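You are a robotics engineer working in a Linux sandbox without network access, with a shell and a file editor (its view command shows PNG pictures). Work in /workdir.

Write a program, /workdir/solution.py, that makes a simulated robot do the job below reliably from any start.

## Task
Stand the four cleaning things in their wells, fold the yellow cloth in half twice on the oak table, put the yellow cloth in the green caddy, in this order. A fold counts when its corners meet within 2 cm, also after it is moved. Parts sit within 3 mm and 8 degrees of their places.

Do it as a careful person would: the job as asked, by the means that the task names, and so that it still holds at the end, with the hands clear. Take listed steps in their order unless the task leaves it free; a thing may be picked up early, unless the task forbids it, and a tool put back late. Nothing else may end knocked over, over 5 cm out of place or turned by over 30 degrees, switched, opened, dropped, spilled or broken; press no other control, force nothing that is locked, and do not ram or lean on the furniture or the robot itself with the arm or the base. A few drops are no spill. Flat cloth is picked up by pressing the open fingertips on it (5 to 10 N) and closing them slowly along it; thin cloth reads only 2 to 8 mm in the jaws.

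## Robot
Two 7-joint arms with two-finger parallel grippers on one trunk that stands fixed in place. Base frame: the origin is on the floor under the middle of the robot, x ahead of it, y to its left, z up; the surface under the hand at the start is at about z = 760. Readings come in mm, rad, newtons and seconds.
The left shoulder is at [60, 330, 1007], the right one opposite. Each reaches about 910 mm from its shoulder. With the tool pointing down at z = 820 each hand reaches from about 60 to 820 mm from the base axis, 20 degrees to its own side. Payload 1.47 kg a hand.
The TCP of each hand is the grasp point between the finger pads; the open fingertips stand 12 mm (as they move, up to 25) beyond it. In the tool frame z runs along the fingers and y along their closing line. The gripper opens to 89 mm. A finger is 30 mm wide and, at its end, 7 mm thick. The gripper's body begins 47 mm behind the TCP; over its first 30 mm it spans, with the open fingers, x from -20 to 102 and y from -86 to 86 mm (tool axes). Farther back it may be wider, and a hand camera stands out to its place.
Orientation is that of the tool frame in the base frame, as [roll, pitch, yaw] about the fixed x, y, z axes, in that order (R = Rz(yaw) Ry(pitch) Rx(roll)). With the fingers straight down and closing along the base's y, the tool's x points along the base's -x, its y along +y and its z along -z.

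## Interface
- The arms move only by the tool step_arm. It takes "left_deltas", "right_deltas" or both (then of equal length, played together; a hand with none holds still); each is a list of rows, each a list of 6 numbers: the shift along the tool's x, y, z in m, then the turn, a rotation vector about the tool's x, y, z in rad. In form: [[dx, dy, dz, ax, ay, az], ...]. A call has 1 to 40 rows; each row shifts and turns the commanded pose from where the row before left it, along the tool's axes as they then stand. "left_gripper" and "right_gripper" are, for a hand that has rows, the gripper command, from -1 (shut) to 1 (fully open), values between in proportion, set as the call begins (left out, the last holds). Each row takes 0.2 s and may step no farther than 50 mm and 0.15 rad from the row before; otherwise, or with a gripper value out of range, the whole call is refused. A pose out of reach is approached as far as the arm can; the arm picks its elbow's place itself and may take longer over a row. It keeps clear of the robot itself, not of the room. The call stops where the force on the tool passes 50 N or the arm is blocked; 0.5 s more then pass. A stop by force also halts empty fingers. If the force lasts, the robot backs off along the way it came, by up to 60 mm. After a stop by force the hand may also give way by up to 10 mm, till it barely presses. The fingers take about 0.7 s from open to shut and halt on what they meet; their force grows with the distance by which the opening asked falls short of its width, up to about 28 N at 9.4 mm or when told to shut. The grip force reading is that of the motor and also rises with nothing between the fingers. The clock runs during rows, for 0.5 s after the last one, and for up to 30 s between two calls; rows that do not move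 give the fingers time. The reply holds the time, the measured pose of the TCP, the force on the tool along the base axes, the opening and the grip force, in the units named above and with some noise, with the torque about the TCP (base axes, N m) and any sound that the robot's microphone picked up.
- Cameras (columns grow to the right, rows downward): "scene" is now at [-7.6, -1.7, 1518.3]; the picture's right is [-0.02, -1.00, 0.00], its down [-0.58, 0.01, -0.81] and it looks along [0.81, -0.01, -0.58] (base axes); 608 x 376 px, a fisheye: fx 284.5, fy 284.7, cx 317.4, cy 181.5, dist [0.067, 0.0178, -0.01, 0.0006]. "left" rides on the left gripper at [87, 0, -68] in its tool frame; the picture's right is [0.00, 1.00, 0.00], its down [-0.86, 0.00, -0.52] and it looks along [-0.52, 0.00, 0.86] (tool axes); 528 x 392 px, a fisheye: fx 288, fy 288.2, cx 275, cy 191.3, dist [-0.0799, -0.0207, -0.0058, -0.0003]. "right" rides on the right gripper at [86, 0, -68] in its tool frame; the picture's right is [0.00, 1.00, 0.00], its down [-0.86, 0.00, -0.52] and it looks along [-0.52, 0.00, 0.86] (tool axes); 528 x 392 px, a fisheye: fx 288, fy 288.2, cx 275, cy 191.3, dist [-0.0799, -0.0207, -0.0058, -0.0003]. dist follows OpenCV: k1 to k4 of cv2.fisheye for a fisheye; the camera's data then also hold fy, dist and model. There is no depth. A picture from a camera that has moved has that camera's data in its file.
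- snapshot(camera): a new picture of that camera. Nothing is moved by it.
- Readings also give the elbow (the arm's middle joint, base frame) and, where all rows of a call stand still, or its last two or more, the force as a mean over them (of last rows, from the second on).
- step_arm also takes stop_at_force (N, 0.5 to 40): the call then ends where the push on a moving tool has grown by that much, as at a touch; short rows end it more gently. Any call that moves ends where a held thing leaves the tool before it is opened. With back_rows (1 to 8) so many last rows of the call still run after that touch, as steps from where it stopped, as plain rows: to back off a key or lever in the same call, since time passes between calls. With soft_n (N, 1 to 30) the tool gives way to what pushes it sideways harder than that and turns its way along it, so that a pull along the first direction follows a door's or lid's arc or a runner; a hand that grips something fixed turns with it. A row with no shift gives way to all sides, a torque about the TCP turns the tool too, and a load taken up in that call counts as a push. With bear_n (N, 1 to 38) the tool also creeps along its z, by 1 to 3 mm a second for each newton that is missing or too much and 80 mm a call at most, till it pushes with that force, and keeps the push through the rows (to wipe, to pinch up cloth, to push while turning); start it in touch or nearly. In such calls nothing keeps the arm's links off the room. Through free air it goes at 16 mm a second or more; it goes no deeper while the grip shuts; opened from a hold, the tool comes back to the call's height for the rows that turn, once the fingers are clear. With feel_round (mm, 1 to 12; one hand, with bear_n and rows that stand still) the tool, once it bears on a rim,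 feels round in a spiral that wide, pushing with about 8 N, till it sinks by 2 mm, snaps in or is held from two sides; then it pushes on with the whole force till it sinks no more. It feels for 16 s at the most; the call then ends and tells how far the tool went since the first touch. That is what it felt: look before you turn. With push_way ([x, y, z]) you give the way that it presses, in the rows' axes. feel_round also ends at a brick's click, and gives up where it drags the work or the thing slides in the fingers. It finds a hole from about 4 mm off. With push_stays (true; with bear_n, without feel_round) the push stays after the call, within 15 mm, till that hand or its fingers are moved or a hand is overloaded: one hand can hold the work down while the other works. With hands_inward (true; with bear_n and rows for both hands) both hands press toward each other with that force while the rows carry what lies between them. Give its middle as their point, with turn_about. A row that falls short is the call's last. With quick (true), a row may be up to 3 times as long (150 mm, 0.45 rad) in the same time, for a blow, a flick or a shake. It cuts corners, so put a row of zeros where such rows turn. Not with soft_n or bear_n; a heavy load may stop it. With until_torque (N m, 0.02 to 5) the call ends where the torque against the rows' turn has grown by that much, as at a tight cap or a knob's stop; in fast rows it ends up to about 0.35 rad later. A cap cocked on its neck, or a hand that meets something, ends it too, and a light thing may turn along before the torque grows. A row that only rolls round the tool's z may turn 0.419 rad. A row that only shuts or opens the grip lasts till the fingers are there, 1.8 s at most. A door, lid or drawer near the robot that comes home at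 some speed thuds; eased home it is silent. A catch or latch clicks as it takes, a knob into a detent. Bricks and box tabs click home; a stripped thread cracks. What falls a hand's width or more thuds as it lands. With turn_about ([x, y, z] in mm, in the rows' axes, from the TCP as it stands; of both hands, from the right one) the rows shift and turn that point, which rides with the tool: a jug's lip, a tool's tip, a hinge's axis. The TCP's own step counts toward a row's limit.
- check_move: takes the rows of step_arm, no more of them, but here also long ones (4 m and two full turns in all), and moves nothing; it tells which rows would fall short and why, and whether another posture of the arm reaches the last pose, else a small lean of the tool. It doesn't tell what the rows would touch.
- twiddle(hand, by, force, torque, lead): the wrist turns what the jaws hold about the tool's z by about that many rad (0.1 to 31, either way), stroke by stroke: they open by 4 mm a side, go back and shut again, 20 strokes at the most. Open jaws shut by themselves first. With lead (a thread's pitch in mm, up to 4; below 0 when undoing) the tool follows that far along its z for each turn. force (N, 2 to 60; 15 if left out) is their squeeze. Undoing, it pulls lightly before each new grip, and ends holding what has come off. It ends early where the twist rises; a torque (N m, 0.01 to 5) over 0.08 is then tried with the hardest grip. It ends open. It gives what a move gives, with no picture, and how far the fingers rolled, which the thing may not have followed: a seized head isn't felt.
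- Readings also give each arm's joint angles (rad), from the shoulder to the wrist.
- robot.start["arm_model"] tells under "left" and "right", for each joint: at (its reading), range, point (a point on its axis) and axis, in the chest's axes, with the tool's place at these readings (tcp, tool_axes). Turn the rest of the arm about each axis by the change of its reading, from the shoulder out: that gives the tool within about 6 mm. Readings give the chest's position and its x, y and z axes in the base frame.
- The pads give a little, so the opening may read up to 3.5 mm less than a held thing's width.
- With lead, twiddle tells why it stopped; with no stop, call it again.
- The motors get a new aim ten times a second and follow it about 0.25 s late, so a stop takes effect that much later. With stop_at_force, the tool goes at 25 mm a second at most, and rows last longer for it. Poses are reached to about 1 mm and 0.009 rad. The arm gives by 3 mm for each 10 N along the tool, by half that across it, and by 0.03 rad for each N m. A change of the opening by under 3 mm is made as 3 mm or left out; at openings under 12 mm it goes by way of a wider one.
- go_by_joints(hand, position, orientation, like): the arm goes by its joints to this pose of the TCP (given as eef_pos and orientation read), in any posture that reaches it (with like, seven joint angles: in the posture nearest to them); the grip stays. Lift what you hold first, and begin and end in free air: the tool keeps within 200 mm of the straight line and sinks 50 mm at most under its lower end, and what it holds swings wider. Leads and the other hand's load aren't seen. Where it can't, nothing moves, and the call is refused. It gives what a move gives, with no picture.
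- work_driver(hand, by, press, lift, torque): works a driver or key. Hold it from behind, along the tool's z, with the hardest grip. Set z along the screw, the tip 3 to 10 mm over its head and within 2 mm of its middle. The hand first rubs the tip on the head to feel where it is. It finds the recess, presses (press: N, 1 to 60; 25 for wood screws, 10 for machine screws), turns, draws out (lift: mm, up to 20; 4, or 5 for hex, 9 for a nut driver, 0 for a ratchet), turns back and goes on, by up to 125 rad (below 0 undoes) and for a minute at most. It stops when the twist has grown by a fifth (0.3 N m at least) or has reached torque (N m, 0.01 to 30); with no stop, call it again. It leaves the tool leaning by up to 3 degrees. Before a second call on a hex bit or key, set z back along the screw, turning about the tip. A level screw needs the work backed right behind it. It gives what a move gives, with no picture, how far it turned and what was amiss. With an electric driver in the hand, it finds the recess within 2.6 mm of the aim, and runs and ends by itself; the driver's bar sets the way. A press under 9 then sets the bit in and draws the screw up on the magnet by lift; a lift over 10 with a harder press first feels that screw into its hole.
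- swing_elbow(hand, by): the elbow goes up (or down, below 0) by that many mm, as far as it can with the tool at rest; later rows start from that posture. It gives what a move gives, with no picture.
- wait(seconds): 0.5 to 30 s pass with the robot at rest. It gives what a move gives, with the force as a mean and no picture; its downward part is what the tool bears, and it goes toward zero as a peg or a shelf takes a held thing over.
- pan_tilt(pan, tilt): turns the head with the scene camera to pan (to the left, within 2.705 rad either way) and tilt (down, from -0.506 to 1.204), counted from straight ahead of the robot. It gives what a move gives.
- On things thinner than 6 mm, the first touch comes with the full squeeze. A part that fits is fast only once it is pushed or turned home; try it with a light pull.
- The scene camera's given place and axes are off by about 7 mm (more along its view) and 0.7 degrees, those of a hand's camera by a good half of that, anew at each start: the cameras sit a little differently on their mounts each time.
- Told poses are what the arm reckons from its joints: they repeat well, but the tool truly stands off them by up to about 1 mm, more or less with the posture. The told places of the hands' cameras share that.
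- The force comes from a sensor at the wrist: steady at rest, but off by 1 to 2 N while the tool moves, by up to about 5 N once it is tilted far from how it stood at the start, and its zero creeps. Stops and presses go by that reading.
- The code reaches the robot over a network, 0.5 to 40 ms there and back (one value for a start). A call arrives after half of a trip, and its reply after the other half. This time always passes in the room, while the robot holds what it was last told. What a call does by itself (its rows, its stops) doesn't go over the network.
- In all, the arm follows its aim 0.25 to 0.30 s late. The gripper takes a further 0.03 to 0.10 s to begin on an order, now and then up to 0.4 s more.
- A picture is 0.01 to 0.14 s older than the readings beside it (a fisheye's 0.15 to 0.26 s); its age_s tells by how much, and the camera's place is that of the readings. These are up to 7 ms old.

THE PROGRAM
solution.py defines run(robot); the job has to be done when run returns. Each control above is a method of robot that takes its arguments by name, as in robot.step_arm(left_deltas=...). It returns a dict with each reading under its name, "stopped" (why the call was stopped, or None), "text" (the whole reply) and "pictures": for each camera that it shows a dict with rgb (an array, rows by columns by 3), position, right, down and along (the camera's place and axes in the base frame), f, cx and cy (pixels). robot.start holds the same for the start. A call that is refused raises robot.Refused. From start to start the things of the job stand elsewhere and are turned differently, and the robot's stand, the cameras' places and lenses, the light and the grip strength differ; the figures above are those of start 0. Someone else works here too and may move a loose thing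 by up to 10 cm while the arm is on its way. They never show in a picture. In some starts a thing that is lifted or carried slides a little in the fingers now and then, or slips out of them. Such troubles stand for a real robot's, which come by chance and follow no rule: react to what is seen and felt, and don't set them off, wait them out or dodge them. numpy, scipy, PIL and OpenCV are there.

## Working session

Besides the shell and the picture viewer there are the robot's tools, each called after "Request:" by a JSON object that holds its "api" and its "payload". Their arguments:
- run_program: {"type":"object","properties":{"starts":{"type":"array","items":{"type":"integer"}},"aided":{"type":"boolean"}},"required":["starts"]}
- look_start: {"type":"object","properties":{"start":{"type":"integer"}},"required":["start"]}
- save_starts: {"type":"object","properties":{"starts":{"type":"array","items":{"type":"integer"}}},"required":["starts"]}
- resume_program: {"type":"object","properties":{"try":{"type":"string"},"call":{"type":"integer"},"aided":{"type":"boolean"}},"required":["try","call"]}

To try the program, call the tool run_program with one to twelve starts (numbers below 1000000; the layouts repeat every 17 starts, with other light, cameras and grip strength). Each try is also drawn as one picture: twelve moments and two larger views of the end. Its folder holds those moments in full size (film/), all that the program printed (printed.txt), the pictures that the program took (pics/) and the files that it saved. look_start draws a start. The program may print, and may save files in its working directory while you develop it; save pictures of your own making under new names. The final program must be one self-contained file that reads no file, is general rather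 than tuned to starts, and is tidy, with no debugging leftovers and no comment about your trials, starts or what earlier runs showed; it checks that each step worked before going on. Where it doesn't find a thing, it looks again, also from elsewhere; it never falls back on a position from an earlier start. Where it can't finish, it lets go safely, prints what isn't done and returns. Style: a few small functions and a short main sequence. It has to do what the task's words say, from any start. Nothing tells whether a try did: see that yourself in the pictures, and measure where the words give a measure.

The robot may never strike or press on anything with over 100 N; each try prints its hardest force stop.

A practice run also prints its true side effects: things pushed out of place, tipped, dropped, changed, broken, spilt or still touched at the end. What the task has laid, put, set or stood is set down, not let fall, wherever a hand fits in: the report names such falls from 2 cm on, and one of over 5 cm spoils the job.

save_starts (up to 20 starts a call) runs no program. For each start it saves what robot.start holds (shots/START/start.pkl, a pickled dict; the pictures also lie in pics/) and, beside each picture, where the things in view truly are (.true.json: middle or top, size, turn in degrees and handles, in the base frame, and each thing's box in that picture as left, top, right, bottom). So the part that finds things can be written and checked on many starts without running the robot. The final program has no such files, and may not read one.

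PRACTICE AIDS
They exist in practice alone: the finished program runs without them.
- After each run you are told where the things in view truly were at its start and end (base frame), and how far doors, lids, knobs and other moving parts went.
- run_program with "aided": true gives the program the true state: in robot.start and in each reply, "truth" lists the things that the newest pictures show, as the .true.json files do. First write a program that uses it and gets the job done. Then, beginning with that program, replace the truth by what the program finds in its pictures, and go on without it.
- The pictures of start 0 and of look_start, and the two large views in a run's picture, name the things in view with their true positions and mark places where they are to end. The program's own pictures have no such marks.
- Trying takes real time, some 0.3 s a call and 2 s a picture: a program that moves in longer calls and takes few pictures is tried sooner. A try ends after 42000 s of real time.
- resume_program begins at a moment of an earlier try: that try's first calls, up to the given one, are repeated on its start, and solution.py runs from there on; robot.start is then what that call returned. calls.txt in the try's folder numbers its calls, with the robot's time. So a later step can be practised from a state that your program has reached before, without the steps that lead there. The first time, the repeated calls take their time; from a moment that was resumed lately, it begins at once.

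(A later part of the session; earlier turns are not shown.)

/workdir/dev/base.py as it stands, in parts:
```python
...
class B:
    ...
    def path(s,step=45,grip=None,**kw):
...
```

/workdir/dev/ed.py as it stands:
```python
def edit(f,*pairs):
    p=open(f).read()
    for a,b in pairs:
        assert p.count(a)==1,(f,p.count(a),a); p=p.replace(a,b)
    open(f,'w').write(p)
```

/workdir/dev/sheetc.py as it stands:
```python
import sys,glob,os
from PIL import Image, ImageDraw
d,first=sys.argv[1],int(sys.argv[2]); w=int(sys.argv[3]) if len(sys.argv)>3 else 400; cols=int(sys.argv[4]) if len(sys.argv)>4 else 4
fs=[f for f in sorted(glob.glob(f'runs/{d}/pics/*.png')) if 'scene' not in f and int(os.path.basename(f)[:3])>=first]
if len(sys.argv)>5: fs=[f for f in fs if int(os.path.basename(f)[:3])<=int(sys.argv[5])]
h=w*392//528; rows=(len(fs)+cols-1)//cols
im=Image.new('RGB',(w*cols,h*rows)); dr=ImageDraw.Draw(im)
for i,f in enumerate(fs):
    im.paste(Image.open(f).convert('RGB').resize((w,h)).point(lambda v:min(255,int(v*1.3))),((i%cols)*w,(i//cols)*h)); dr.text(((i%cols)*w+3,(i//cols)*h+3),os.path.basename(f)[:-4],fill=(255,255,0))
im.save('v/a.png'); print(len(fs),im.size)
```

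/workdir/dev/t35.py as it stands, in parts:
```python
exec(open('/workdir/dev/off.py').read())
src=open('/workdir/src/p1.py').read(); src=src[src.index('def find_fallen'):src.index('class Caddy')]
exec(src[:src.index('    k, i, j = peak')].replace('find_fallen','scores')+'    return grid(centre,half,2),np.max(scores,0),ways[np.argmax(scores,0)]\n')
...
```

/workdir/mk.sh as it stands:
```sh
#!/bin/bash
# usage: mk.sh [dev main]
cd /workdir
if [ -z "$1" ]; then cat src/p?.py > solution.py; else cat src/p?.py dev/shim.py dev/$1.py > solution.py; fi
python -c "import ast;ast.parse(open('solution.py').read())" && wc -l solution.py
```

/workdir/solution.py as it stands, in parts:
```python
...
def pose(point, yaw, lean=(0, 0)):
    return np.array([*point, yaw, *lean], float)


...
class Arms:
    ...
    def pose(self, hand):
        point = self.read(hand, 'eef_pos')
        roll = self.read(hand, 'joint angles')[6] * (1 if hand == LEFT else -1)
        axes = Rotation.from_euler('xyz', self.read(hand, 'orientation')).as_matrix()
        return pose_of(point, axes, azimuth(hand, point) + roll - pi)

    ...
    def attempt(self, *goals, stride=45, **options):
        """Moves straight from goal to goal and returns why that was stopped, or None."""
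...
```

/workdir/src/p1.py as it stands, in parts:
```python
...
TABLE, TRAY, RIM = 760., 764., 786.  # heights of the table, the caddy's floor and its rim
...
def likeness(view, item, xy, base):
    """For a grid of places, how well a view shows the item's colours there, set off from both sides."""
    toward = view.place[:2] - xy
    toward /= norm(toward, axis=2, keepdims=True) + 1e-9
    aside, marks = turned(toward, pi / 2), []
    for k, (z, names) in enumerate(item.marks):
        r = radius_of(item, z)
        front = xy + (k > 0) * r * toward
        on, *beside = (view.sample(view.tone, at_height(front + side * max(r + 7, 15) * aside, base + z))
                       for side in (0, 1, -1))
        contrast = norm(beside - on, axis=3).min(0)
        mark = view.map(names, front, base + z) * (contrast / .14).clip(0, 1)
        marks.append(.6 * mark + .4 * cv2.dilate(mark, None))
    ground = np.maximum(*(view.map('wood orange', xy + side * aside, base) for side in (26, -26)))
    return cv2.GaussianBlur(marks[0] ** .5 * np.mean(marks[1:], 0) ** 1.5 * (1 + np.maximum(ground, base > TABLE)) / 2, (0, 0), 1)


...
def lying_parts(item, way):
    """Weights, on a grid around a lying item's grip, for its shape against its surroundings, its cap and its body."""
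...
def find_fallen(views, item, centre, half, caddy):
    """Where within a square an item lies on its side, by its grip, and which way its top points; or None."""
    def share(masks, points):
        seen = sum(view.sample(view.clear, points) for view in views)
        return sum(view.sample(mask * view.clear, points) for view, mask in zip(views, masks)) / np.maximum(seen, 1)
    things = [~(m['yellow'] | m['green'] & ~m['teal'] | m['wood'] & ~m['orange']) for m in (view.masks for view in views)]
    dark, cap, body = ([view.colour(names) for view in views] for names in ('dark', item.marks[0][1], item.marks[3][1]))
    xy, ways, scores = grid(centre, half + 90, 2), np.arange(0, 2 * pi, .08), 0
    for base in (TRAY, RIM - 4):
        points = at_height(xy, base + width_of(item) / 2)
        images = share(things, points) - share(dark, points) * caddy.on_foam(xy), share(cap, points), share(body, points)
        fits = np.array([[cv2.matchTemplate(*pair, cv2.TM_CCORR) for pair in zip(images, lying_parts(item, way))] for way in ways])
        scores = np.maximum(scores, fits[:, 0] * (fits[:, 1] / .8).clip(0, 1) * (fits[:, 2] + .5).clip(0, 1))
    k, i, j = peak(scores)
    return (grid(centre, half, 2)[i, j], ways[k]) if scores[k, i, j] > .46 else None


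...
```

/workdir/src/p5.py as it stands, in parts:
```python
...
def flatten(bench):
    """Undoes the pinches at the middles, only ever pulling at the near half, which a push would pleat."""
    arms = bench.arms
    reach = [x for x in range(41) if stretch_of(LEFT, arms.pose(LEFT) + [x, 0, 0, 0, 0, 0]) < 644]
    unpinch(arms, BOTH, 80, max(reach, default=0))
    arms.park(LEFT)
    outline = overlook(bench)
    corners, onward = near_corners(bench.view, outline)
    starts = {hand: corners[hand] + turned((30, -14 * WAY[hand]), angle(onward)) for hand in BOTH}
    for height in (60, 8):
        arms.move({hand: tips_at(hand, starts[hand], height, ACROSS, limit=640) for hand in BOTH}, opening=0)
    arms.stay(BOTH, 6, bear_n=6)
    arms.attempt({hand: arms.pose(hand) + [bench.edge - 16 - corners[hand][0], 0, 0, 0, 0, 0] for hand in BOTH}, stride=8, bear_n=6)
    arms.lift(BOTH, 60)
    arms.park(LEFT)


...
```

```bash
cd /workdir; python3 - <<'E'
import sys; sys.path.insert(0,'dev')
from ed import edit
edit('src/p1.py',
("    return cv2.GaussianBlur(marks[0] ** .5 * np.mean(marks[1:], 0) ** 1.5 * (1 + np.maximum(ground, base > TABLE)) / 2, (0, 0), 1)",
 "    standing = (1 + np.maximum(ground, base > TABLE)) / 2\n    return cv2.GaussianBlur(marks[0] ** .5 * np.mean(marks[1:], 0) ** 1.5 * standing, (0, 0), 1)"),
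("        fits = np.array([[cv2.matchTemplate(*pair, cv2.TM_CCORR) for pair in zip(images, lying_parts(item, way))] for way in ways])",
 "        fits = np.array([[cv2.matchTemplate(*pair, cv2.TM_CCORR) for pair in zip(images, lying_parts(item, way))]\n                         for way in ways])"))
edit('src/p5.py',
("    arms.attempt({hand: arms.pose(hand) + [bench.edge - 16 - corners[hand][0], 0, 0, 0, 0, 0] for hand in BOTH}, stride=8, bear_n=6)",
 "    drawn = {hand: arms.pose(hand) + [bench.edge - 16 - corners[hand][0], 0, 0, 0, 0, 0] for hand in BOTH}\n    arms.attempt(drawn, stride=8, bear_n=6)"))
E
./mk.sh; cp solution.py old/solution_111.py; cp -r src old/src_111; diff old/solution_105.py solution.py; python3 -c "import solution"
```

```text
1394 solution.py
225c225,226
<     return cv2.GaussianBlur(marks[0] ** .5 * np.mean(marks[1:], 0) ** 1.5 * (1 + np.maximum(ground, base > TABLE)) / 2, (0, 0), 1)
---
>     standing = (1 + np.maximum(ground, base > TABLE)) / 2
>     return cv2.GaussianBlur(marks[0] ** .5 * np.mean(marks[1:], 0) ** 1.5 * standing, (0, 0), 1)
285c286,287
<         fits = np.array([[cv2.matchTemplate(*pair, cv2.TM_CCORR) for pair in zip(images, lying_parts(item, way))] for way in ways])
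---
>         fits = np.array([[cv2.matchTemplate(*pair, cv2.TM_CCORR) for pair in zip(images, lying_parts(item, way))]
>                          for way in ways])
748a751
>     A touch on the rim tells how low the foot truly hangs, which betters the next aim.
751c754
<     arms, hang = bench.arms, np.array([0, 0, item.grip])
---
>     arms, hang, lower = bench.arms, np.array([0, 0, item.grip]), 0
759c762
<         foot = fit_item([view], item, tcp - [*hang[:2], height or hang[2]], 25, doubt - 2)
---
>         foot = fit_item([view], item, tcp - [*hang[:2], height + lower if height else hang[2]], 25, doubt - 2)
772c775
<         moved, askew, hang = look_past_item(2)
---
>         moved, _, hang = look_past_item(2)
774c777
<         if holds_item(arms) and not (moved or askew) and norm(arms.pose(LEFT)[:2] - aim) < 30:
---
>         if holds_item(arms) and not moved and norm(arms.pose(LEFT)[:2] - aim) < 30:
777c780,781
<             if abs(arms.pose(LEFT)[2] - hang[2] - TRAY) < 6.5:
---
>             short = arms.pose(LEFT)[2] - hang[2] - TRAY
>             if abs(short) < 6.5:
780a785
>             lower += wrap(short + 1, (TRAY - RIM) / 2, RIM - TRAY)
980,987c985,992
< def slide(arms, start, yaw, way, opening=76):
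<     """Presses the right hand's open fingers on the cloth and slides it along a way of places and turns."""
<     down = tips_at(RIGHT, start, 7 - setback(opening), yaw, limit=640)
<     arms.move({RIGHT: tips_at(RIGHT, start, 70, yaw)}, {RIGHT: down}, opening=opening)
<     press_level(arms, [RIGHT], 6)
<     q = arms.pose(RIGHT)
<     arms.attempt(*({RIGHT: q + [*(xy - start), 0, turn, 0, 0]} for xy, turn in way), stride=20, bear_n=6)
<     arms.lift([RIGHT], 70)
---
> def slide(arms, start, yaw, way, opening=76, hand=RIGHT, base=0):
>     """Presses a hand's open fingers on the cloth and slides it along a way of places and turns."""
>     down = tips_at(hand, start, base + 7 - setback(opening), yaw, limit=640)
>     arms.move({hand: tips_at(hand, start, 70, yaw)}, {hand: down}, opening=opening)
>     press_level(arms, [hand], 6)
>     q = arms.pose(hand)
>     arms.attempt(*({hand: q + [*(xy - start), 0, turn, 0, 0]} for xy, turn in way), stride=20, bear_n=6)
>     arms.lift([hand], 70)
1148c1153,1154
<     arms.attempt({hand: arms.pose(hand) + [bench.edge - 16 - corners[hand][0], 0, 0, 0, 0, 0] for hand in BOTH}, stride=8, bear_n=6)
---
>     drawn = {hand: arms.pose(hand) + [bench.edge - 16 - corners[hand][0], 0, 0, 0, 0, 0] for hand in BOTH}
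>     arms.attempt(drawn, stride=8, bear_n=6)
1233c1239
<     for more in (0, 4, -3, 2):
---
>     for attempt, more in enumerate((0, 4, -3, 2)):
1243c1249
<         if thickness < arms.read(LEFT, 'grip_width') < 7:
---
>         if thickness - .15 * attempt < arms.read(LEFT, 'grip_width') < 7:
1272c1278
<     x, y, depth = scoop(bench, 25, SIDE + 8, 2.2)
---
>     x, y, depth = scoop(bench, 25, SIDE + 8, 2)
1314,1315c1320,1321
< def check_tray(bench):
<     """Makes sure that the cloth lies folded in the tray, and returns its outline."""
---
> def check_tray(bench, slack):
>     """Makes sure that the cloth lies folded and this near to the tray's middle, and returns its outline."""
1317c1323
<     if norm(check_fold(outline, SIDE / 2).middle - bench.caddy.point(29)) > 35:
---
>     if norm(check_fold(outline, SIDE / 2).middle - bench.caddy.point(29)) > slack:
1331a1338,1348
> def clear_walls(bench, yaw):
>     """Slides the cloth to the tray's middle if it has come to lie against a wall."""
>     off = box_of(check_tray(bench, 50)).middle - bench.caddy.point(29)
>     if norm(off) > 16:
>         goal = bench.caddy.point(29) + 25 * heading(yaw)
>         bench.arms.move({LEFT: tips_at(LEFT, goal + off, 150, yaw)}, stride=30)
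>         slide(bench.arms, goal + off, yaw, [(goal, 0)], 70, LEFT, TRAY - TABLE)
>         bench.arms.lift([LEFT], 80)
>         check_tray(bench, 30)
> 
> 
1339,1340c1356,1357
<     stroke_corners(bench.arms, outermost(check_tray(bench), yaw - pi / 4), yaw)
<     check_tray(bench)
---
>     stroke_corners(bench.arms, outermost(check_tray(bench, 45), yaw - pi / 4), yaw)
>     clear_walls(bench, yaw)
```

Request:
{"api": "run_program", "payload": {"starts": [223,224,225,226,227,228,229,230,231,232,233,234]}}

```text
start 223: the program ran to its end; ended at 435 s after 267 calls; force stops 0; side effects: none; picture: runs/111_start223/film.png
truly, at the start (base frame, mm): green caddy middle [591.0, 18.0, 773.0], turned -105.0 degrees; screen spray middle [544.0, 333.0, 818.0], turned 149.0 degrees; alcohol bottle middle [539.0, 224.0, 805.0], turned -149.0 degrees; swab tube middle [726.0, 286.0, 804.0], turned 84.0 degrees; lens brush middle [788.0, 270.0, 805.0], turned -53.0 degrees; yellow cloth middle [547.0, -363.0, 775.0], its own corners [[544.0, -278.0, 767.0], [511.0, -359.0, 761.0], [529.0, -490.0, 761.0], [638.0, -295.0, 761.0]], 29% lying open; green caddy top [584.0, -10.0, 764.0], turned -105.0 degrees; fan tester switch middle [755.0, -92.0, 788.0], turned to -9.0 degrees (shut -9.0, open 9.0); fan tester middle [790.0, -100.0, 776.0], turned -90.0 degrees; mains connector middle [765.0, 23.0, 767.0], turned 0.0 degrees
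truly, at the end (base frame, mm): green caddy middle [592.0, 18.0, 773.0], turned -105.0 degrees; screen spray middle [680.0, 92.0, 822.0], turned 137.0 degrees; alcohol bottle middle [626.0, 106.0, 809.0], turned -114.0 degrees; swab tube middle [580.0, 118.0, 808.0], turned 75.0 degrees; lens brush middle [540.0, 128.0, 809.0], turned -97.0 degrees; yellow cloth middle [588.0, -12.0, 773.0], its own corners [[502.0, -47.0, 765.0], [510.0, -51.0, 773.0], [498.0, -54.0, 770.0], [504.0, -58.0, 765.0]], 24% lying open; oak table top [970.0, -470.0, 760.0], turned -90.0 degrees; green caddy top [584.0, -10.0, 764.0], turned -105.0 degrees; mains connector middle [765.0, 23.0, 767.0], turned 0.0 degrees; cover screw middle [615.0, -788.0, 799.0], turned -94.0 degrees; fan tester switch middle [755.0, -92.0, 788.0], turned to -9.0 degrees (shut -9.0, open 9.0); cover screw middle [655.0, -791.0, 799.0], turned -94.0 degrees; parts dish middle [765.0, -640.0, 770.0], turned -90.0 degrees; load switch middle [879.0, 31.0, 818.0], turned to -9.0 degrees (shut -9.0, open 9.0); fan tester middle [790.0, -100.0, 776.0], turned -90.0 degrees; current dial middle [877.0, -27.0, 825.0], turned to -0.0 degrees (shut 0.0, open 240.0)
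truly, parts that move: fan tester switch turns from -9 (shut) to 9 (open) degrees: -9 at the start, -9 to -9 on the way, -9 at the end; load switch turns from -9 (shut) to 9 (open) degrees: -9 at the start, -9 to -9 on the way, -9 at the end; current dial turns from 0 (shut) to 240 (open) degrees: -0 at the start, -0 to -0 on the way, -0 at the end; power block switch turns from -9 (shut) to 9 (open) degrees: -9 at the start, -9 to -9 on the way, -9 at the end
Done.

start 224: the program ran to its end; ended at 421 s after 261 calls; force stops 0; side effects: none; picture: runs/111_start224/film.png
truly, at the start (base frame, mm): green caddy middle [554.0, 147.0, 773.0], turned -94.0 degrees; screen spray middle [693.0, 365.0, 818.0], turned -27.0 degrees; alcohol bottle middle [568.0, 331.0, 805.0], turned 143.0 degrees; swab tube middle [456.0, 327.0, 804.0], turned -67.0 degrees; lens brush middle [595.0, 384.0, 805.0], turned -98.0 degrees; yellow cloth middle [502.0, -245.0, 777.0], its own corners [[535.0, -168.0, 771.0], [476.0, -237.0, 761.0], [454.0, -360.0, 761.0], [599.0, -231.0, 761.0]], 24% lying open; green caddy top [552.0, 118.0, 764.0], turned -94.0 degrees; fan tester switch middle [705.0, 8.0, 788.0], turned to -9.0 degrees (shut -9.0, open 9.0); fan tester middle [740.0, 0.0, 776.0], turned -90.0 degrees; fan tester battery middle [782.0, 0.0, 771.0], turned -90.0 degrees; mains connector middle [715.0, 123.0, 767.0], turned 0.0 degrees; current dial middle [827.0, 73.0, 825.0], turned to -0.0 degrees (shut 0.0, open 240.0)
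truly, at the end (base frame, mm): green caddy middle [554.0, 147.0, 773.0], turned -94.0 degrees; screen spray middle [627.0, 237.0, 822.0], turned -40.0 degrees; alcohol bottle middle [572.0, 240.0, 809.0], turned -150.0 degrees; swab tube middle [524.0, 243.0, 808.0], turned -44.0 degrees; lens brush middle [483.0, 246.0, 809.0], turned 115.0 degrees; yellow cloth middle [553.0, 117.0, 772.0], its own corners [[487.0, 50.0, 765.0], [490.0, 53.0, 772.0], [484.0, 49.0, 771.0], [483.0, 48.0, 767.0]], 24% lying open; oak table top [920.0, -370.0, 760.0], turned -90.0 degrees; green caddy top [552.0, 118.0, 764.0], turned -94.0 degrees; cover screw middle [565.0, -688.0, 799.0], turned -94.0 degrees; cover screw middle [605.0, -691.0, 799.0], turned -94.0 degrees; brick cover middle [580.0, -765.0, 797.0], turned -94.0 degrees; parts dish middle [715.0, -540.0, 770.0], turned -90.0 degrees; mains connector middle [715.0, 123.0, 767.0], turned 0.0 degrees; grey power brick middle [580.0, -765.0, 777.0], turned -94.0 degrees; cross screwdriver middle [455.0, -780.0, 775.0], turned -88.0 degrees; fan tester switch middle [705.0, 8.0, 788.0], turned to -9.0 degrees (shut -9.0, open 9.0)
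truly, parts that move: fan tester switch turns from -9 (shut) to 9 (open) degrees: -9 at the start, -9 to -9 on the way, -9 at the end; current dial turns from 0 (shut) to 240 (open) degrees: -0 at the start, -0 to -0 on the way, -0 at the end; load switch turns from -9 (shut) to 9 (open) degrees: -9 at the start, -9 to -9 on the way, -9 at the end; quiet fan rotor turns from 0 (shut) to 360 (open) degrees: 0 at the start, 0 to 0 on the way, 0 at the end; blower rotor turns from 0 (shut) to 360 (open) degrees: 0 at the start, 0 to 0 on the way, 0 at the end
Done.

start 225: the program ran to its end; ended at 416 s after 262 calls; force stops 0; side effects: none; picture: runs/111_start225/film.png
truly, at the start (base frame, mm): green caddy middle [454.0, 161.0, 773.0], turned -90.0 degrees; screen spray middle [701.0, 235.0, 818.0], turned 43.0 degrees; alcohol bottle middle [397.0, 371.0, 805.0], turned -63.0 degrees; swab tube middle [456.0, 377.0, 804.0], turned -136.0 degrees; lens brush middle [696.0, 388.0, 805.0], turned -99.0 degrees; yellow cloth middle [473.0, -270.0, 777.0], its own corners [[504.0, -208.0, 761.0], [432.0, -256.0, 761.0], [405.0, -385.0, 761.0], [579.0, -250.0, 761.0]], 27% lying open; green caddy top [454.0, 132.0, 764.0], turned -90.0 degrees; mains connector middle [665.0, 123.0, 767.0], turned 0.0 degrees; fan tester switch middle [655.0, 8.0, 788.0], turned to -9.0 degrees (shut -9.0, open 9.0); fan tester middle [690.0, 0.0, 776.0], turned -90.0 degrees; mains lead middle [829.0, 342.0, 778.0]
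truly, at the end (base frame, mm): green caddy middle [455.0, 161.0, 773.0], turned -91.0 degrees; screen spray middle [522.0, 254.0, 822.0], turned 51.0 degrees; alcohol bottle middle [466.0, 256.0, 809.0], turned -98.0 degrees; swab tube middle [419.0, 255.0, 808.0], turned -147.0 degrees; lens brush middle [378.0, 255.0, 809.0], turned -142.0 degrees; yellow cloth middle [464.0, 129.0, 773.0], its own corners [[407.0, 62.0, 765.0], [403.0, 65.0, 772.0], [396.0, 58.0, 770.0], [404.0, 55.0, 767.0]], 23% lying open; green caddy top [454.0, 132.0, 764.0], turned -91.0 degrees; cover screw middle [515.0, -688.0, 799.0], turned -94.0 degrees; cover screw middle [555.0, -691.0, 799.0], turned -94.0 degrees; parts dish middle [665.0, -540.0, 770.0], turned -90.0 degrees; brick cover middle [530.0, -765.0, 797.0], turned -94.0 degrees; grey power brick middle [530.0, -765.0, 777.0], turned -94.0 degrees; mains connector middle [665.0, 123.0, 767.0], turned 0.0 degrees; cross screwdriver middle [405.0, -780.0, 775.0], turned -88.0 degrees; case screw middle [759.0, -393.0, 802.0], turned -62.0 degrees; cover screw middle [505.0, -840.0, 799.0], turned -94.0 degrees
truly, parts that move: fan tester switch turns from -9 (shut) to 9 (open) degrees: -9 at the start, -9 to -9 on the way, -9 at the end; current dial turns from 0 (shut) to 240 (open) degrees: -0 at the start, -0 to -0 on the way, -0 at the end; load switch turns from -9 (shut) to 9 (open) degrees: -9 at the start, -9 to -9 on the way, -9 at the end; power block switch turns from -9 (shut) to 9 (open) degrees: -9 at the start, -9 to -9 on the way, -9 at the end
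Done.

start 226: the program ran to its end; ended at 411 s after 251 calls; force stops 0; side effects: none; picture: runs/111_start226/film.png
truly, at the start (base frame, mm): green caddy middle [532.0, 247.0, 773.0], turned -172.0 degrees; screen spray middle [577.0, 442.0, 818.0], turned 170.0 degrees; alcohol bottle middle [724.0, 472.0, 805.0], turned -3.0 degrees; swab tube middle [482.0, 467.0, 804.0], turned 84.0 degrees; lens brush middle [716.0, 394.0, 805.0], turned -84.0 degrees; yellow cloth middle [547.0, -99.0, 777.0], its own corners [[581.0, -36.0, 768.0], [516.0, -81.0, 761.0], [515.0, -222.0, 761.0], [649.0, -79.0, 762.0]], 25% lying open; green caddy top [503.0, 243.0, 764.0], turned -172.0 degrees; fan tester switch middle [705.0, 58.0, 788.0], turned to -9.0 degrees (shut -9.0, open 9.0); fan tester middle [741.0, 50.0, 776.0], turned -90.0 degrees; mains connector middle [715.0, 173.0, 767.0], turned 0.0 degrees; fan tester battery middle [782.0, 50.0, 771.0], turned -90.0 degrees
truly, at the end (base frame, mm): green caddy middle [532.0, 247.0, 773.0], turned -172.0 degrees; screen spray middle [635.0, 193.0, 822.0], turned 76.0 degrees; alcohol bottle middle [627.0, 249.0, 809.0], turned -92.0 degrees; swab tube middle [621.0, 296.0, 808.0], turned -117.0 degrees; lens brush middle [615.0, 337.0, 809.0], turned -36.0 degrees; yellow cloth middle [502.0, 243.0, 772.0], its own corners [[427.0, 299.0, 767.0], [435.0, 298.0, 771.0], [428.0, 307.0, 771.0], [427.0, 305.0, 769.0]], 24% lying open; green caddy top [503.0, 243.0, 764.0], turned -172.0 degrees; cover screw middle [565.0, -638.0, 799.0], turned -94.0 degrees; cover screw middle [605.0, -641.0, 799.0], turned -94.0 degrees; brick cover middle [580.0, -715.0, 797.0], turned -94.0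 degrees; grey power brick middle [580.0, -715.0, 777.0], turned -94.0 degrees; cross screwdriver middle [455.0, -730.0, 775.0], turned -88.0 degrees; parts dish middle [715.0, -490.0, 770.0], turned -90.0 degrees; cover screw middle [555.0, -790.0, 799.0], turned -94.0 degrees; cover screw middle [594.0, -792.0, 799.0], turned -94.0 degrees; mains connector middle [715.0, 173.0, 767.0], turned 0.0 degrees
truly, parts that move: fan tester switch turns from -9 (shut) to 9 (open) degrees: -9 at the start, -9 to -9 on the way, -9 at the end; current dial turns from 0 (shut) to 240 (open) degrees: -0 at the start, -0 to -0 on the way, -0 at the end; load switch turns from -9 (shut) to 9 (open) degrees: -9 at the start, -9 to -9 on the way, -9 at the end; quiet fan rotor turns from 0 (shut) to 360 (open) degrees: 0 at the start, 0 to 0 on the way, 0 at the end; blower rotor turns from 0 (shut) to 360 (open) degrees: 0 at the start, 0 to 0 on the way, 0 at the end
Done.

start 227: the program ran to its end; ended at 420 s after 267 calls; force stops 0; side effects: none; picture: runs/111_start227/film.png
truly, at the start (base frame, mm): green caddy middle [534.0, 80.0, 773.0], turned -98.0 degrees; screen spray middle [402.0, 386.0, 818.0], turned -33.0 degrees; alcohol bottle middle [500.0, 369.0, 805.0], turned 42.0 degrees; swab tube middle [550.0, 303.0, 804.0], turned 35.0 degrees; lens brush middle [695.0, 321.0, 805.0], turned -124.0 degrees; yellow cloth middle [468.0, -270.0, 774.0], its own corners [[474.0, -204.0, 768.0], [436.0, -270.0, 761.0], [483.0, -402.0, 761.0], [534.0, -187.0, 761.0]], 27% lying open; green caddy top [529.0, 51.0, 764.0], turned -98.0 degrees; fan tester switch middle [705.0, -42.0, 788.0], turned to -9.0 degrees (shut -9.0, open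 9.0); fan tester middle [740.0, -50.0, 776.0], turned -90.0 degrees; mains connector middle [715.0, 74.0, 767.0], turned 0.0 degrees; fan tester battery middle [782.0, -50.0, 771.0], turned -90.0 degrees; current dial middle [827.0, 23.0, 825.0], turned to -0.0 degrees (shut 0.0, open 240.0)
truly, at the end (base frame, mm): green caddy middle [534.0, 80.0, 773.0], turned -99.0 degrees; screen spray middle [613.0, 163.0, 822.0], turned -51.0 degrees; alcohol bottle middle [559.0, 170.0, 809.0], turned 27.0 degrees; swab tube middle [512.0, 178.0, 808.0], turned 37.0 degrees; lens brush middle [471.0, 185.0, 809.0], turned -143.0 degrees; yellow cloth middle [538.0, 48.0, 770.0], its own corners [[462.0, -12.0, 765.0], [470.0, -4.0, 774.0], [463.0, -12.0, 774.0], [463.0, -13.0, 773.0]], 23% lying open; oak table top [920.0, -420.0, 760.0], turned -90.0 degrees; green caddy top [529.0, 51.0, 764.0], turned -99.0 degrees; cover screw middle [565.0, -738.0, 799.0], turned -94.0 degrees; cover screw middle [605.0, -741.0, 799.0], turned -94.0 degrees; parts dish middle [715.0, -590.0, 770.0], turned -90.0 degrees; mains connector middle [715.0, 74.0, 767.0], turned 0.0 degrees; brick cover middle [580.0, -815.0, 797.0], turned -94.0 degrees; fan tester switch middle [705.0, -42.0, 788.0], turned to -9.0 degrees (shut -9.0, open 9.0); grey power brick middle [580.0, -815.0, 777.0], turned -94.0 degrees; cross screwdriver middle [455.0, -830.0, 775.0], turned -88.0 degrees
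truly, parts that move: fan tester switch turns from -9 (shut) to 9 (open) degrees: -9 at the start, -9 to -9 on the way, -9 at the end; current dial turns from 0 (shut) to 240 (open) degrees: -0 at the start, -0 to -0 on the way, -0 at the end; load switch turns from -9 (shut) to 9 (open) degrees: -9 at the start, -9 to -9 on the way, -9 at the end; power block switch turns from -9 (shut) to 9 (open) degrees: -9 at the start, -9 to -9 on the way, -9 at the end; blower rotor turns from 0 (shut) to 360 (open) degrees: 0 at the start, 0 to 0 on the way, 0 at the end
Done.

start 228: the program ran to its end; ended at 442 s after 279 calls; force stops 0; side effects: none; picture: runs/111_start228/film.png
truly, at the start (base frame, mm): green caddy middle [597.0, 51.0, 773.0], turned -94.0 degrees; screen spray middle [697.0, 237.0, 818.0], turned 176.0 degrees; alcohol bottle middle [568.0, 318.0, 805.0], turned 33.0 degrees; swab tube middle [778.0, 268.0, 804.0], turned -141.0 degrees; lens brush middle [610.0, 215.0, 805.0], turned -107.0 degrees; yellow cloth middle [598.0, -306.0, 774.0], its own corners [[617.0, -236.0, 761.0], [557.0, -301.0, 761.0], [596.0, -440.0, 761.0], [692.0, -270.0, 761.0]], 25% lying open; green caddy top [595.0, 22.0, 764.0], turned -94.0 degrees
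truly, at the end (base frame, mm): green caddy middle [599.0, 50.0, 773.0], turned -94.0 degrees; screen spray middle [671.0, 139.0, 822.0], turned 176.0 degrees; alcohol bottle middle [617.0, 144.0, 809.0], turned 32.0 degrees; swab tube middle [568.0, 147.0, 808.0], turned -138.0 degrees; lens brush middle [528.0, 149.0, 809.0], turned -6.0 degrees; yellow cloth middle [597.0, 17.0, 772.0], its own corners [[529.0, -43.0, 765.0], [531.0, -42.0, 774.0], [524.0, -46.0, 772.0], [528.0, -48.0, 767.0]], 24% lying open; oak table top [970.0, -420.0, 760.0], turned -90.0 degrees; green caddy top [597.0, 21.0, 764.0], turned -94.0 degrees; cover screw middle [615.0, -738.0, 799.0], turned -94.0 degrees; cover screw middle [655.0, -741.0, 799.0], turned -94.0 degrees; mains connector middle [765.0, 73.0, 767.0], turned 0.0 degrees; fan tester switch middle [755.0, -42.0, 788.0], turned to -9.0 degrees (shut -9.0, open 9.0); parts dish middle [765.0, -590.0, 770.0], turned -90.0 degrees; brick cover middle [630.0, -815.0, 797.0], turned -94.0 degrees; fan tester middle [790.0, -50.0, 776.0], turned -90.0 degrees; load switch middle [879.0, 81.0, 818.0], turned to -9.0 degrees (shut -9.0, open 9.0)
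truly, parts that move: load switch turns from -9 (shut) to 9 (open) degrees: -9 at the start, -9 to -9 on the way, -9 at the end; current dial turns from 0 (shut) to 240 (open) degrees: -0 at the start, -0 to -0 on the way, -0 at the end; fan tester switch turns from -9 (shut) to 9 (open) degrees: -9 at the start, -9 to -9 on the way, -9 at the end; power block switch turns from -9 (shut) to 9 (open) degrees: -9 at the start, -9 to -9 on the way, -9 at the end; blower rotor turns from 0 (shut) to 360 (open) degrees: 0 at the start, 0 to 0 on the way, 0 at the end; quiet fan rotor turns from 0 (shut) to 360 (open) degrees: 0 at the start, 0 to 0 on the way, 0 at the end
Done.

start 229: the program ran to its end; ended at 445 s after 282 calls; force stops 0; side effects: none; picture: runs/111_start229/film.png
truly, at the start (base frame, mm): green caddy middle [640.0, 100.0, 773.0], turned -86.0 degrees; screen spray middle [625.0, 379.0, 818.0], turned 126.0 degrees; alcohol bottle middle [735.0, 457.0, 805.0], turned -103.0 degrees; swab tube middle [537.0, 500.0, 804.0], turned 22.0 degrees; lens brush middle [742.0, 324.0, 805.0], turned -67.0 degrees; yellow cloth middle [684.0, -161.0, 776.0], its own corners [[696.0, -92.0, 765.0], [648.0, -161.0, 761.0], [686.0, -289.0, 767.0], [781.0, -112.0, 761.0]], 25% lying open; green caddy top [642.0, 71.0, 764.0], turned -86.0 degrees
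truly, at the end (base frame, mm): green caddy middle [640.0, 100.0, 773.0], turned -86.0 degrees; screen spray middle [700.0, 198.0, 822.0], turned 126.0 degrees; alcohol bottle middle [645.0, 194.0, 809.0], turned -108.0 degrees; swab tube middle [597.0, 191.0, 808.0], turned 12.0 degrees; lens brush middle [556.0, 189.0, 809.0], turned -82.0 degrees; yellow cloth middle [643.0, 69.0, 773.0], its own corners [[585.0, -1.0, 767.0], [594.0, -4.0, 771.0], [583.0, -10.0, 772.0], [583.0, -5.0, 770.0]], 23% lying open; oak table top [1020.0, -320.0, 760.0], turned -90.0 degrees; green caddy top [642.0, 71.0, 764.0], turned -86.0 degrees; cover screw middle [665.0, -638.0, 799.0], turned -94.0 degrees; cover screw middle [705.0, -641.0, 799.0], turned -94.0 degrees; cross screwdriver middle [555.0, -730.0, 775.0], turned -88.0 degrees; brick cover middle [680.0, -715.0, 797.0], turned -94.0 degrees; fan tester switch middle [805.0, 58.0, 788.0], turned to -9.0 degrees (shut -9.0, open 9.0); mains connector middle [815.0, 173.0, 767.0], turned 0.0 degrees; grey power brick middle [680.0, -715.0, 777.0], turned -94.0 degrees; fan tester middle [841.0, 50.0, 776.0], turned -90.0 degrees
truly, parts that move: fan tester switch turns from -9 (shut) to 9 (open) degrees: -9 at the start, -9 to -9 on the way, -9 at the end; current dial turns from 0 (shut) to 240 (open) degrees: -0 at the start, -0 to -0 on the way, -0 at the end; load switch turns from -9 (shut) to 9 (open) degrees: -9 at the start, -9 to -9 on the way, -9 at the end; quiet fan rotor turns from 0 (shut) to 360 (open) degrees: 0 at the start, 0 to 0 on the way, 0 at the end
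Done.

start 230: the program ran to its end; ended at 425 s after 277 calls; force stops 0; side effects: none; picture: runs/111_start230/film.png
truly, at the start (base frame, mm): green caddy middle [589.0, 88.0, 773.0], turned -104.0 degrees; screen spray middle [508.0, 404.0, 818.0], turned 110.0 degrees; alcohol bottle middle [564.0, 286.0, 805.0], turned -66.0 degrees; swab tube middle [493.0, 274.0, 804.0], turned 23.0 degrees; lens brush middle [748.0, 409.0, 805.0], turned -86.0 degrees; yellow cloth middle [632.0, -227.0, 776.0], its own corners [[601.0, -157.0, 761.0], [595.0, -242.0, 761.0], [652.0, -354.0, 775.0], [689.0, -143.0, 761.0]], 26% lying open; green caddy top [582.0, 60.0, 764.0], turned -104.0 degrees; fan tester switch middle [755.0, 8.0, 788.0], turned to -9.0 degrees (shut -9.0, open 9.0); fan tester middle [790.0, 0.0, 776.0], turned -90.0 degrees; mains connector middle [765.0, 123.0, 767.0], turned 0.0 degrees
truly, at the end (base frame, mm): green caddy middle [589.0, 88.0, 773.0], turned -104.0 degrees; screen spray middle [677.0, 163.0, 822.0], turned 86.0 degrees; alcohol bottle middle [624.0, 177.0, 809.0], turned -25.0 degrees; swab tube middle [577.0, 189.0, 808.0], turned 32.0 degrees; lens brush middle [537.0, 199.0, 809.0], turned -159.0 degrees; yellow cloth middle [590.0, 59.0, 772.0], its own corners [[513.0, 5.0, 765.0], [521.0, 9.0, 771.0], [510.0, 4.0, 768.0], [512.0, 5.0, 767.0]], 24% lying open; oak table top [970.0, -370.0, 760.0], turned -90.0 degrees; green caddy top [582.0, 60.0, 764.0], turned -104.0 degrees; cover screw middle [615.0, -688.0, 799.0], turned -94.0 degrees; cover screw middle [655.0, -691.0, 799.0], turned -94.0 degrees; brick cover middle [630.0, -765.0, 797.0], turned -94.0 degrees; mains connector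 middle [765.0, 123.0, 767.0], turned 0.0 degrees; fan tester switch middle [755.0, 8.0, 788.0], turned to -9.0 degrees (shut -9.0, open 9.0); cross screwdriver middle [505.0, -780.0, 775.0], turned -88.0 degrees; grey power brick middle [630.0, -765.0, 777.0], turned -94.0 degrees; parts dish middle [765.0, -540.0, 770.0], turned -90.0 degrees
truly, parts that move: fan tester switch turns from -9 (shut) to 9 (open) degrees: -9 at the start, -9 to -9 on the way, -9 at the end; load switch turns from -9 (shut) to 9 (open) degrees: -9 at the start, -9 to -9 on the way, -9 at the end; current dial turns from 0 (shut) to 240 (open) degrees: -0 at the start, -0 to -0 on the way, -0 at the end; quiet fan rotor turns from 0 (shut) to 360 (open) degrees: 0 at the start, 0 to 0 on the way, 0 at the end
Done.

start 231: the program ran to its end; ended at 389 s after 240 calls; force stops 0; side effects: none; picture: runs/111_start231/film.png
truly, at the start (base frame, mm): green caddy middle [552.0, 147.0, 773.0], turned -91.0 degrees; screen spray middle [728.0, 434.0, 818.0], turned 142.0 degrees; alcohol bottle middle [712.0, 151.0, 805.0], turned 37.0 degrees; swab tube middle [567.0, 342.0, 804.0], turned -79.0 degrees; lens brush middle [691.0, 222.0, 805.0], turned -98.0 degrees; yellow cloth middle [577.0, -186.0, 776.0], its own corners [[580.0, -130.0, 769.0], [535.0, -189.0, 761.0], [580.0, -310.0, 761.0], [661.0, -107.0, 761.0]], 27% lying open; green caddy top [551.0, 118.0, 764.0], turned -91.0 degrees; fan tester switch middle [755.0, 8.0, 788.0], turned to -9.0 degrees (shut -9.0, open 9.0); fan tester middle [790.0, 0.0, 776.0], turned -90.0 degrees
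truly, at the end (base frame, mm): green caddy middle [553.0, 147.0, 773.0], turned -91.0 degrees; screen spray middle [621.0, 240.0, 822.0], turned 132.0 degrees; alcohol bottle middle [567.0, 241.0, 809.0], turned 52.0 degrees; swab tube middle [518.0, 242.0, 808.0], turned -83.0 degrees; lens brush middle [478.0, 243.0, 809.0], turned -72.0 degrees; yellow cloth middle [554.0, 124.0, 772.0], its own corners [[489.0, 52.0, 765.0], [500.0, 56.0, 772.0], [489.0, 49.0, 774.0], [487.0, 58.0, 771.0]], 24% lying open; oak table top [970.0, -370.0, 760.0], turned -90.0 degrees; green caddy top [552.0, 118.0, 764.0], turned -91.0 degrees; cover screw middle [615.0, -688.0, 799.0], turned -94.0 degrees; cover screw middle [655.0, -691.0, 799.0], turned -94.0 degrees; brick cover middle [630.0, -765.0, 797.0], turned -94.0 degrees; cross screwdriver middle [505.0, -780.0, 775.0], turned -88.0 degrees; grey power brick middle [630.0, -765.0, 777.0], turned -94.0 degrees; parts dish middle [765.0, -540.0, 770.0], turned -90.0 degrees; mains connector middle [765.0, 124.0, 767.0], turned 0.0 degrees; cover screw middle [605.0, -839.0, 799.0], turned -94.0 degrees
truly, parts that move: fan tester switch turns from -9 (shut) to 9 (open) degrees: -9 at the start, -9 to -9 on the way, -9 at the end; current dial turns from 0 (shut) to 240 (open) degrees: -0 at the start, -0 to -0 on the way, -0 at the end; load switch turns from -9 (shut) to 9 (open) degrees: -9 at the start, -9 to -9 on the way, -9 at the end; blower rotor turns from 0 (shut) to 360 (open) degrees: 0 at the start, 0 to 0 on the way, 0 at the end
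Done.

start 232: the program ran to its end; ended at 255 s after 156 calls; force stops 0; side effects: cc swabs on the floor; picture: runs/111_start232/film.png
truly, at the start (base frame, mm): green caddy middle [575.0, 162.0, 773.0], turned 114.0 degrees; screen spray middle [506.0, 408.0, 818.0], turned -118.0 degrees; alcohol bottle middle [600.0, 359.0, 805.0], turned -151.0 degrees; swab tube middle [781.0, 446.0, 804.0], turned 82.0 degrees; lens brush middle [683.0, 392.0, 805.0], turned -90.0 degrees; yellow cloth middle [594.0, -161.0, 776.0], its own corners [[600.0, -95.0, 771.0], [562.0, -157.0, 761.0], [595.0, -280.0, 761.0], [678.0, -93.0, 761.0]], 25% lying open; green caddy top [563.0, 189.0, 764.0], turned 114.0 degrees
truly, at the end (base frame, mm): green caddy middle [575.0, 161.0, 773.0], turned 114.0 degrees; screen spray middle [553.0, 48.0, 822.0], turned -153.0 degrees; alcohol bottle middle [603.0, 71.0, 809.0], turned -118.0 degrees; lens brush middle [683.0, 392.0, 805.0], turned -90.0 degrees; yellow cloth middle [594.0, -161.0, 776.0], its own corners [[600.0, -95.0, 771.0], [562.0, -157.0, 761.0], [595.0, -280.0, 761.0], [678.0, -93.0, 761.0]], 25% lying open; green caddy top [563.0, 188.0, 764.0], turned 114.0 degrees; cover screw middle [615.0, -688.0, 799.0], turned -94.0 degrees; cover screw middle [655.0, -691.0, 799.0], turned -94.0 degrees; fan tester switch middle [755.0, 8.0, 788.0], turned to -9.0 degrees (shut -9.0, open 9.0); brick cover middle [630.0, -765.0, 797.0], turned -94.0 degrees; cross screwdriver middle [505.0, -780.0, 775.0], turned -88.0 degrees; fan tester middle [790.0, 0.0, 776.0], turned -90.0 degrees; grey power brick middle [630.0, -765.0, 777.0], turned -94.0 degrees; parts dish middle [765.0,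 -540.0, 770.0], turned -90.0 degrees; fan tester battery middle [832.0, 0.0, 771.0], turned -90.0 degrees; cover screw middle [605.0, -839.0, 799.0], turned -94.0 degrees
truly, parts that move: fan tester switch turns from -9 (shut) to 9 (open) degrees: -9 at the start, -9 to -9 on the way, -9 at the end; current dial turns from 0 (shut) to 240 (open) degrees: -0 at the start, -0 to -0 on the way, -0 at the end; load switch turns from -9 (shut) to 9 (open) degrees: -9 at the start, -9 to -9 on the way, -9 at the end; power block switch turns from -9 (shut) to 9 (open) degrees: -9 at the start, -9 to -9 on the way, -9 at the end
Not done: standing the cleaning things in their wells, spreading the cloth, the first fold, the second fold, putting the cloth in the caddy (the swab tube is nowhere to be seen).

start 233: the program ran to its end; ended at 437 s after 270 calls; force stops 0; side effects: none; picture: runs/111_start233/film.png
truly, at the start (base frame, mm): green caddy middle [568.0, -21.0, 773.0], turned -81.0 degrees; screen spray middle [751.0, 321.0, 818.0], turned 107.0 degrees; alcohol bottle middle [546.0, 352.0, 805.0], turned 34.0 degrees; swab tube middle [536.0, 206.0, 804.0], turned 127.0 degrees; lens brush middle [669.0, 215.0, 805.0], turned -100.0 degrees; yellow cloth middle [608.0, -329.0, 776.0], its own corners [[602.0, -260.0, 770.0], [571.0, -327.0, 761.0], [608.0, -451.0, 764.0], [700.0, -263.0, 761.0]], 27% lying open; green caddy top [573.0, -50.0, 764.0], turned -81.0 degrees; fan tester switch middle [755.0, -42.0, 788.0], turned to -9.0 degrees (shut -9.0, open 9.0); fan tester middle [790.0, -50.0, 776.0], turned -90.0 degrees
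truly, at the end (base frame, mm): green caddy middle [569.0, -22.0, 773.0], turned -81.0 degrees; screen spray middle [618.0, 83.0, 822.0], turned 118.0 degrees; alcohol bottle middle [564.0, 73.0, 809.0], turned 39.0 degrees; swab tube middle [517.0, 64.0, 808.0], turned 147.0 degrees; lens brush middle [476.0, 58.0, 809.0], turned -105.0 degrees; yellow cloth middle [569.0, -54.0, 772.0], its own corners [[505.0, -120.0, 765.0], [507.0, -109.0, 773.0], [502.0, -122.0, 773.0], [505.0, -122.0, 767.0]], 23% lying open; oak table top [970.0, -420.0, 760.0], turned -90.0 degrees; green caddy top [573.0, -50.0, 764.0], turned -81.0 degrees; cover screw middle [615.0, -738.0, 799.0], turned -94.0 degrees; cover screw middle [655.0, -741.0, 799.0], turned -94.0 degrees; fan tester switch middle [755.0, -42.0, 788.0], turned to -9.0 degrees (shut -9.0, open 9.0); mains connector middle [765.0, 73.0, 767.0], turned 0.0 degrees; parts dish middle [765.0, -590.0, 770.0], turned -90.0 degrees; fan tester middle [790.0, -50.0, 776.0], turned -90.0 degrees; brick cover middle [630.0, -815.0, 797.0], turned -94.0 degrees; cross screwdriver middle [505.0, -830.0, 775.0], turned -88.0 degrees
truly, parts that move: fan tester switch turns from -9 (shut) to 9 (open) degrees: -9 at the start, -9 to -9 on the way, -9 at the end; load switch turns from -9 (shut) to 9 (open) degrees: -9 at the start, -9 to -9 on the way, -9 at the end; current dial turns from 0 (shut) to 240 (open) degrees: -0 at the start, -0 to -0 on the way, -0 at the end; power block switch turns from -9 (shut) to 9 (open) degrees: -9 at the start, -9 to -9 on the way, -9 at the end; blower rotor turns from 0 (shut) to 360 (open) degrees: 0 at the start, 0 to 0 on the way, 0 at the end
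Done.

start 234: the program ran to its end; ended at 605 s after 390 calls; force stops 0; side effects: none; picture: runs/111_start234/film.png
truly, at the start (base frame, mm): green caddy middle [546.0, 8.0, 773.0], turned -89.0 degrees; screen spray middle [439.0, 278.0, 818.0], turned 171.0 degrees; alcohol bottle middle [774.0, 129.0, 805.0], turned 175.0 degrees; swab tube middle [584.0, 246.0, 804.0], turned 39.0 degrees; lens brush middle [687.0, 153.0, 805.0], turned -61.0 degrees; yellow cloth middle [590.0, -317.0, 776.0], its own corners [[612.0, -248.0, 761.0], [553.0, -302.0, 761.0], [550.0, -438.0, 761.0], [698.0, -287.0, 761.0]], 27% lying open; green caddy top [546.0, -21.0, 764.0], turned -89.0 degrees; fan tester switch middle [705.0, -92.0, 788.0], turned to -9.0 degrees (shut -9.0, open 9.0); fan tester middle [740.0, -100.0, 776.0], turned -90.0 degrees; mains connector middle [715.0, 23.0, 767.0], turned 0.0 degrees; fan tester battery middle [782.0, -100.0, 771.0], turned -90.0 degrees
truly, at the end (base frame, mm): green caddy middle [546.0, 8.0, 773.0], turned -89.0 degrees; screen spray middle [612.0, 103.0, 822.0], turned -178.0 degrees; alcohol bottle middle [556.0, 101.0, 809.0], turned -168.0 degrees; swab tube middle [508.0, 102.0, 808.0], turned 47.0 degrees; lens brush middle [467.0, 101.0, 809.0], turned -40.0 degrees; yellow cloth middle [468.0, -224.0, 765.0], its own corners [[410.0, -159.0, 767.0], [414.0, -155.0, 761.0], [388.0, -153.0, 761.0], [402.0, -145.0, 764.0]], 27% lying open; green caddy top [547.0, -21.0, 764.0], turned -89.0 degrees; fan tester switch middle [705.0, -92.0, 788.0], turned to -9.0 degrees (shut -9.0, open 9.0); fan tester middle [740.0, -100.0, 776.0], turned -90.0 degrees; mains connector middle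 [715.0, 23.0, 767.0], turned 0.0 degrees; fan tester battery middle [782.0, -100.0, 771.0], turned -90.0 degrees; load switch middle [829.0, 31.0, 818.0], turned to -9.0 degrees (shut -9.0, open 9.0); current dial middle [827.0, -27.0, 825.0], turned to -0.0 degrees (shut 0.0, open 240.0); cross screwdriver middle [903.0, -311.0, 773.0], turned -29.0 degrees
truly, parts that move: fan tester switch turns from -9 (shut) to 9 (open) degrees: -9 at the start, -9 to -9 on the way, -9 at the end; load switch turns from -9 (shut) to 9 (open) degrees: -9 at the start, -9 to -9 on the way, -9 at the end; current dial turns from 0 (shut) to 240 (open) degrees: -0 at the start, -0 to -0 on the way, -0 at the end; quiet fan rotor turns from 0 (shut) to 360 (open) degrees: 0 at the start, 0 to 0 on the way, 0 at the end
Not done: putting the cloth in the caddy (its layers cannot be gripped).
```

```bash
cd /workdir; for s in 232 234; do ls runs/111_start$s/pics/*.png | xargs -n1 basename | sed 's/.png//' | tr '\n' ' '; echo; done; python3 dev/sheetc.py 111_start232 85 330 5 150
```

```text
000_left 000_right 000_scene 005_left 007_right 011_left 013_right 017_left 019_right 023_left 025_right 034_left 040_left 045_left 049_left 056_left 060_left 066_left 071_left 074_left 080_left 084_left 091_left 095_left 101_left 107_left 110_left 114_left 117_left 121_left 125_left 128_left 132_left 136_left 139_left 142_left 146_left 149_left 152_left 156_left 159_left 162_left 166_left 169_left 172_left 176_left 179_left 182_left 
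000_left 000_right 000_scene 005_left 007_right 011_left 013_right 017_left 019_right 023_left 025_right 034_left 040_left 045_left 049_left 056_left 060_left 066_left 071_left 074_left 082_left 085_left 092_left 096_left 100_left 107_left 111_left 117_left 121_left 125_left 132_left 138_right 141_right 151_right 155_right 160_left 174_right 202_right 211_left 213_right 226_right 229_right 240_right 243_right 253_left 255_right 273_right 282_right 292_left 300_right 315_right 330_right 337_right 356_right 363_right 366_right 385_right 393_right 411_right 419_right 
16 (1650, 980)
```

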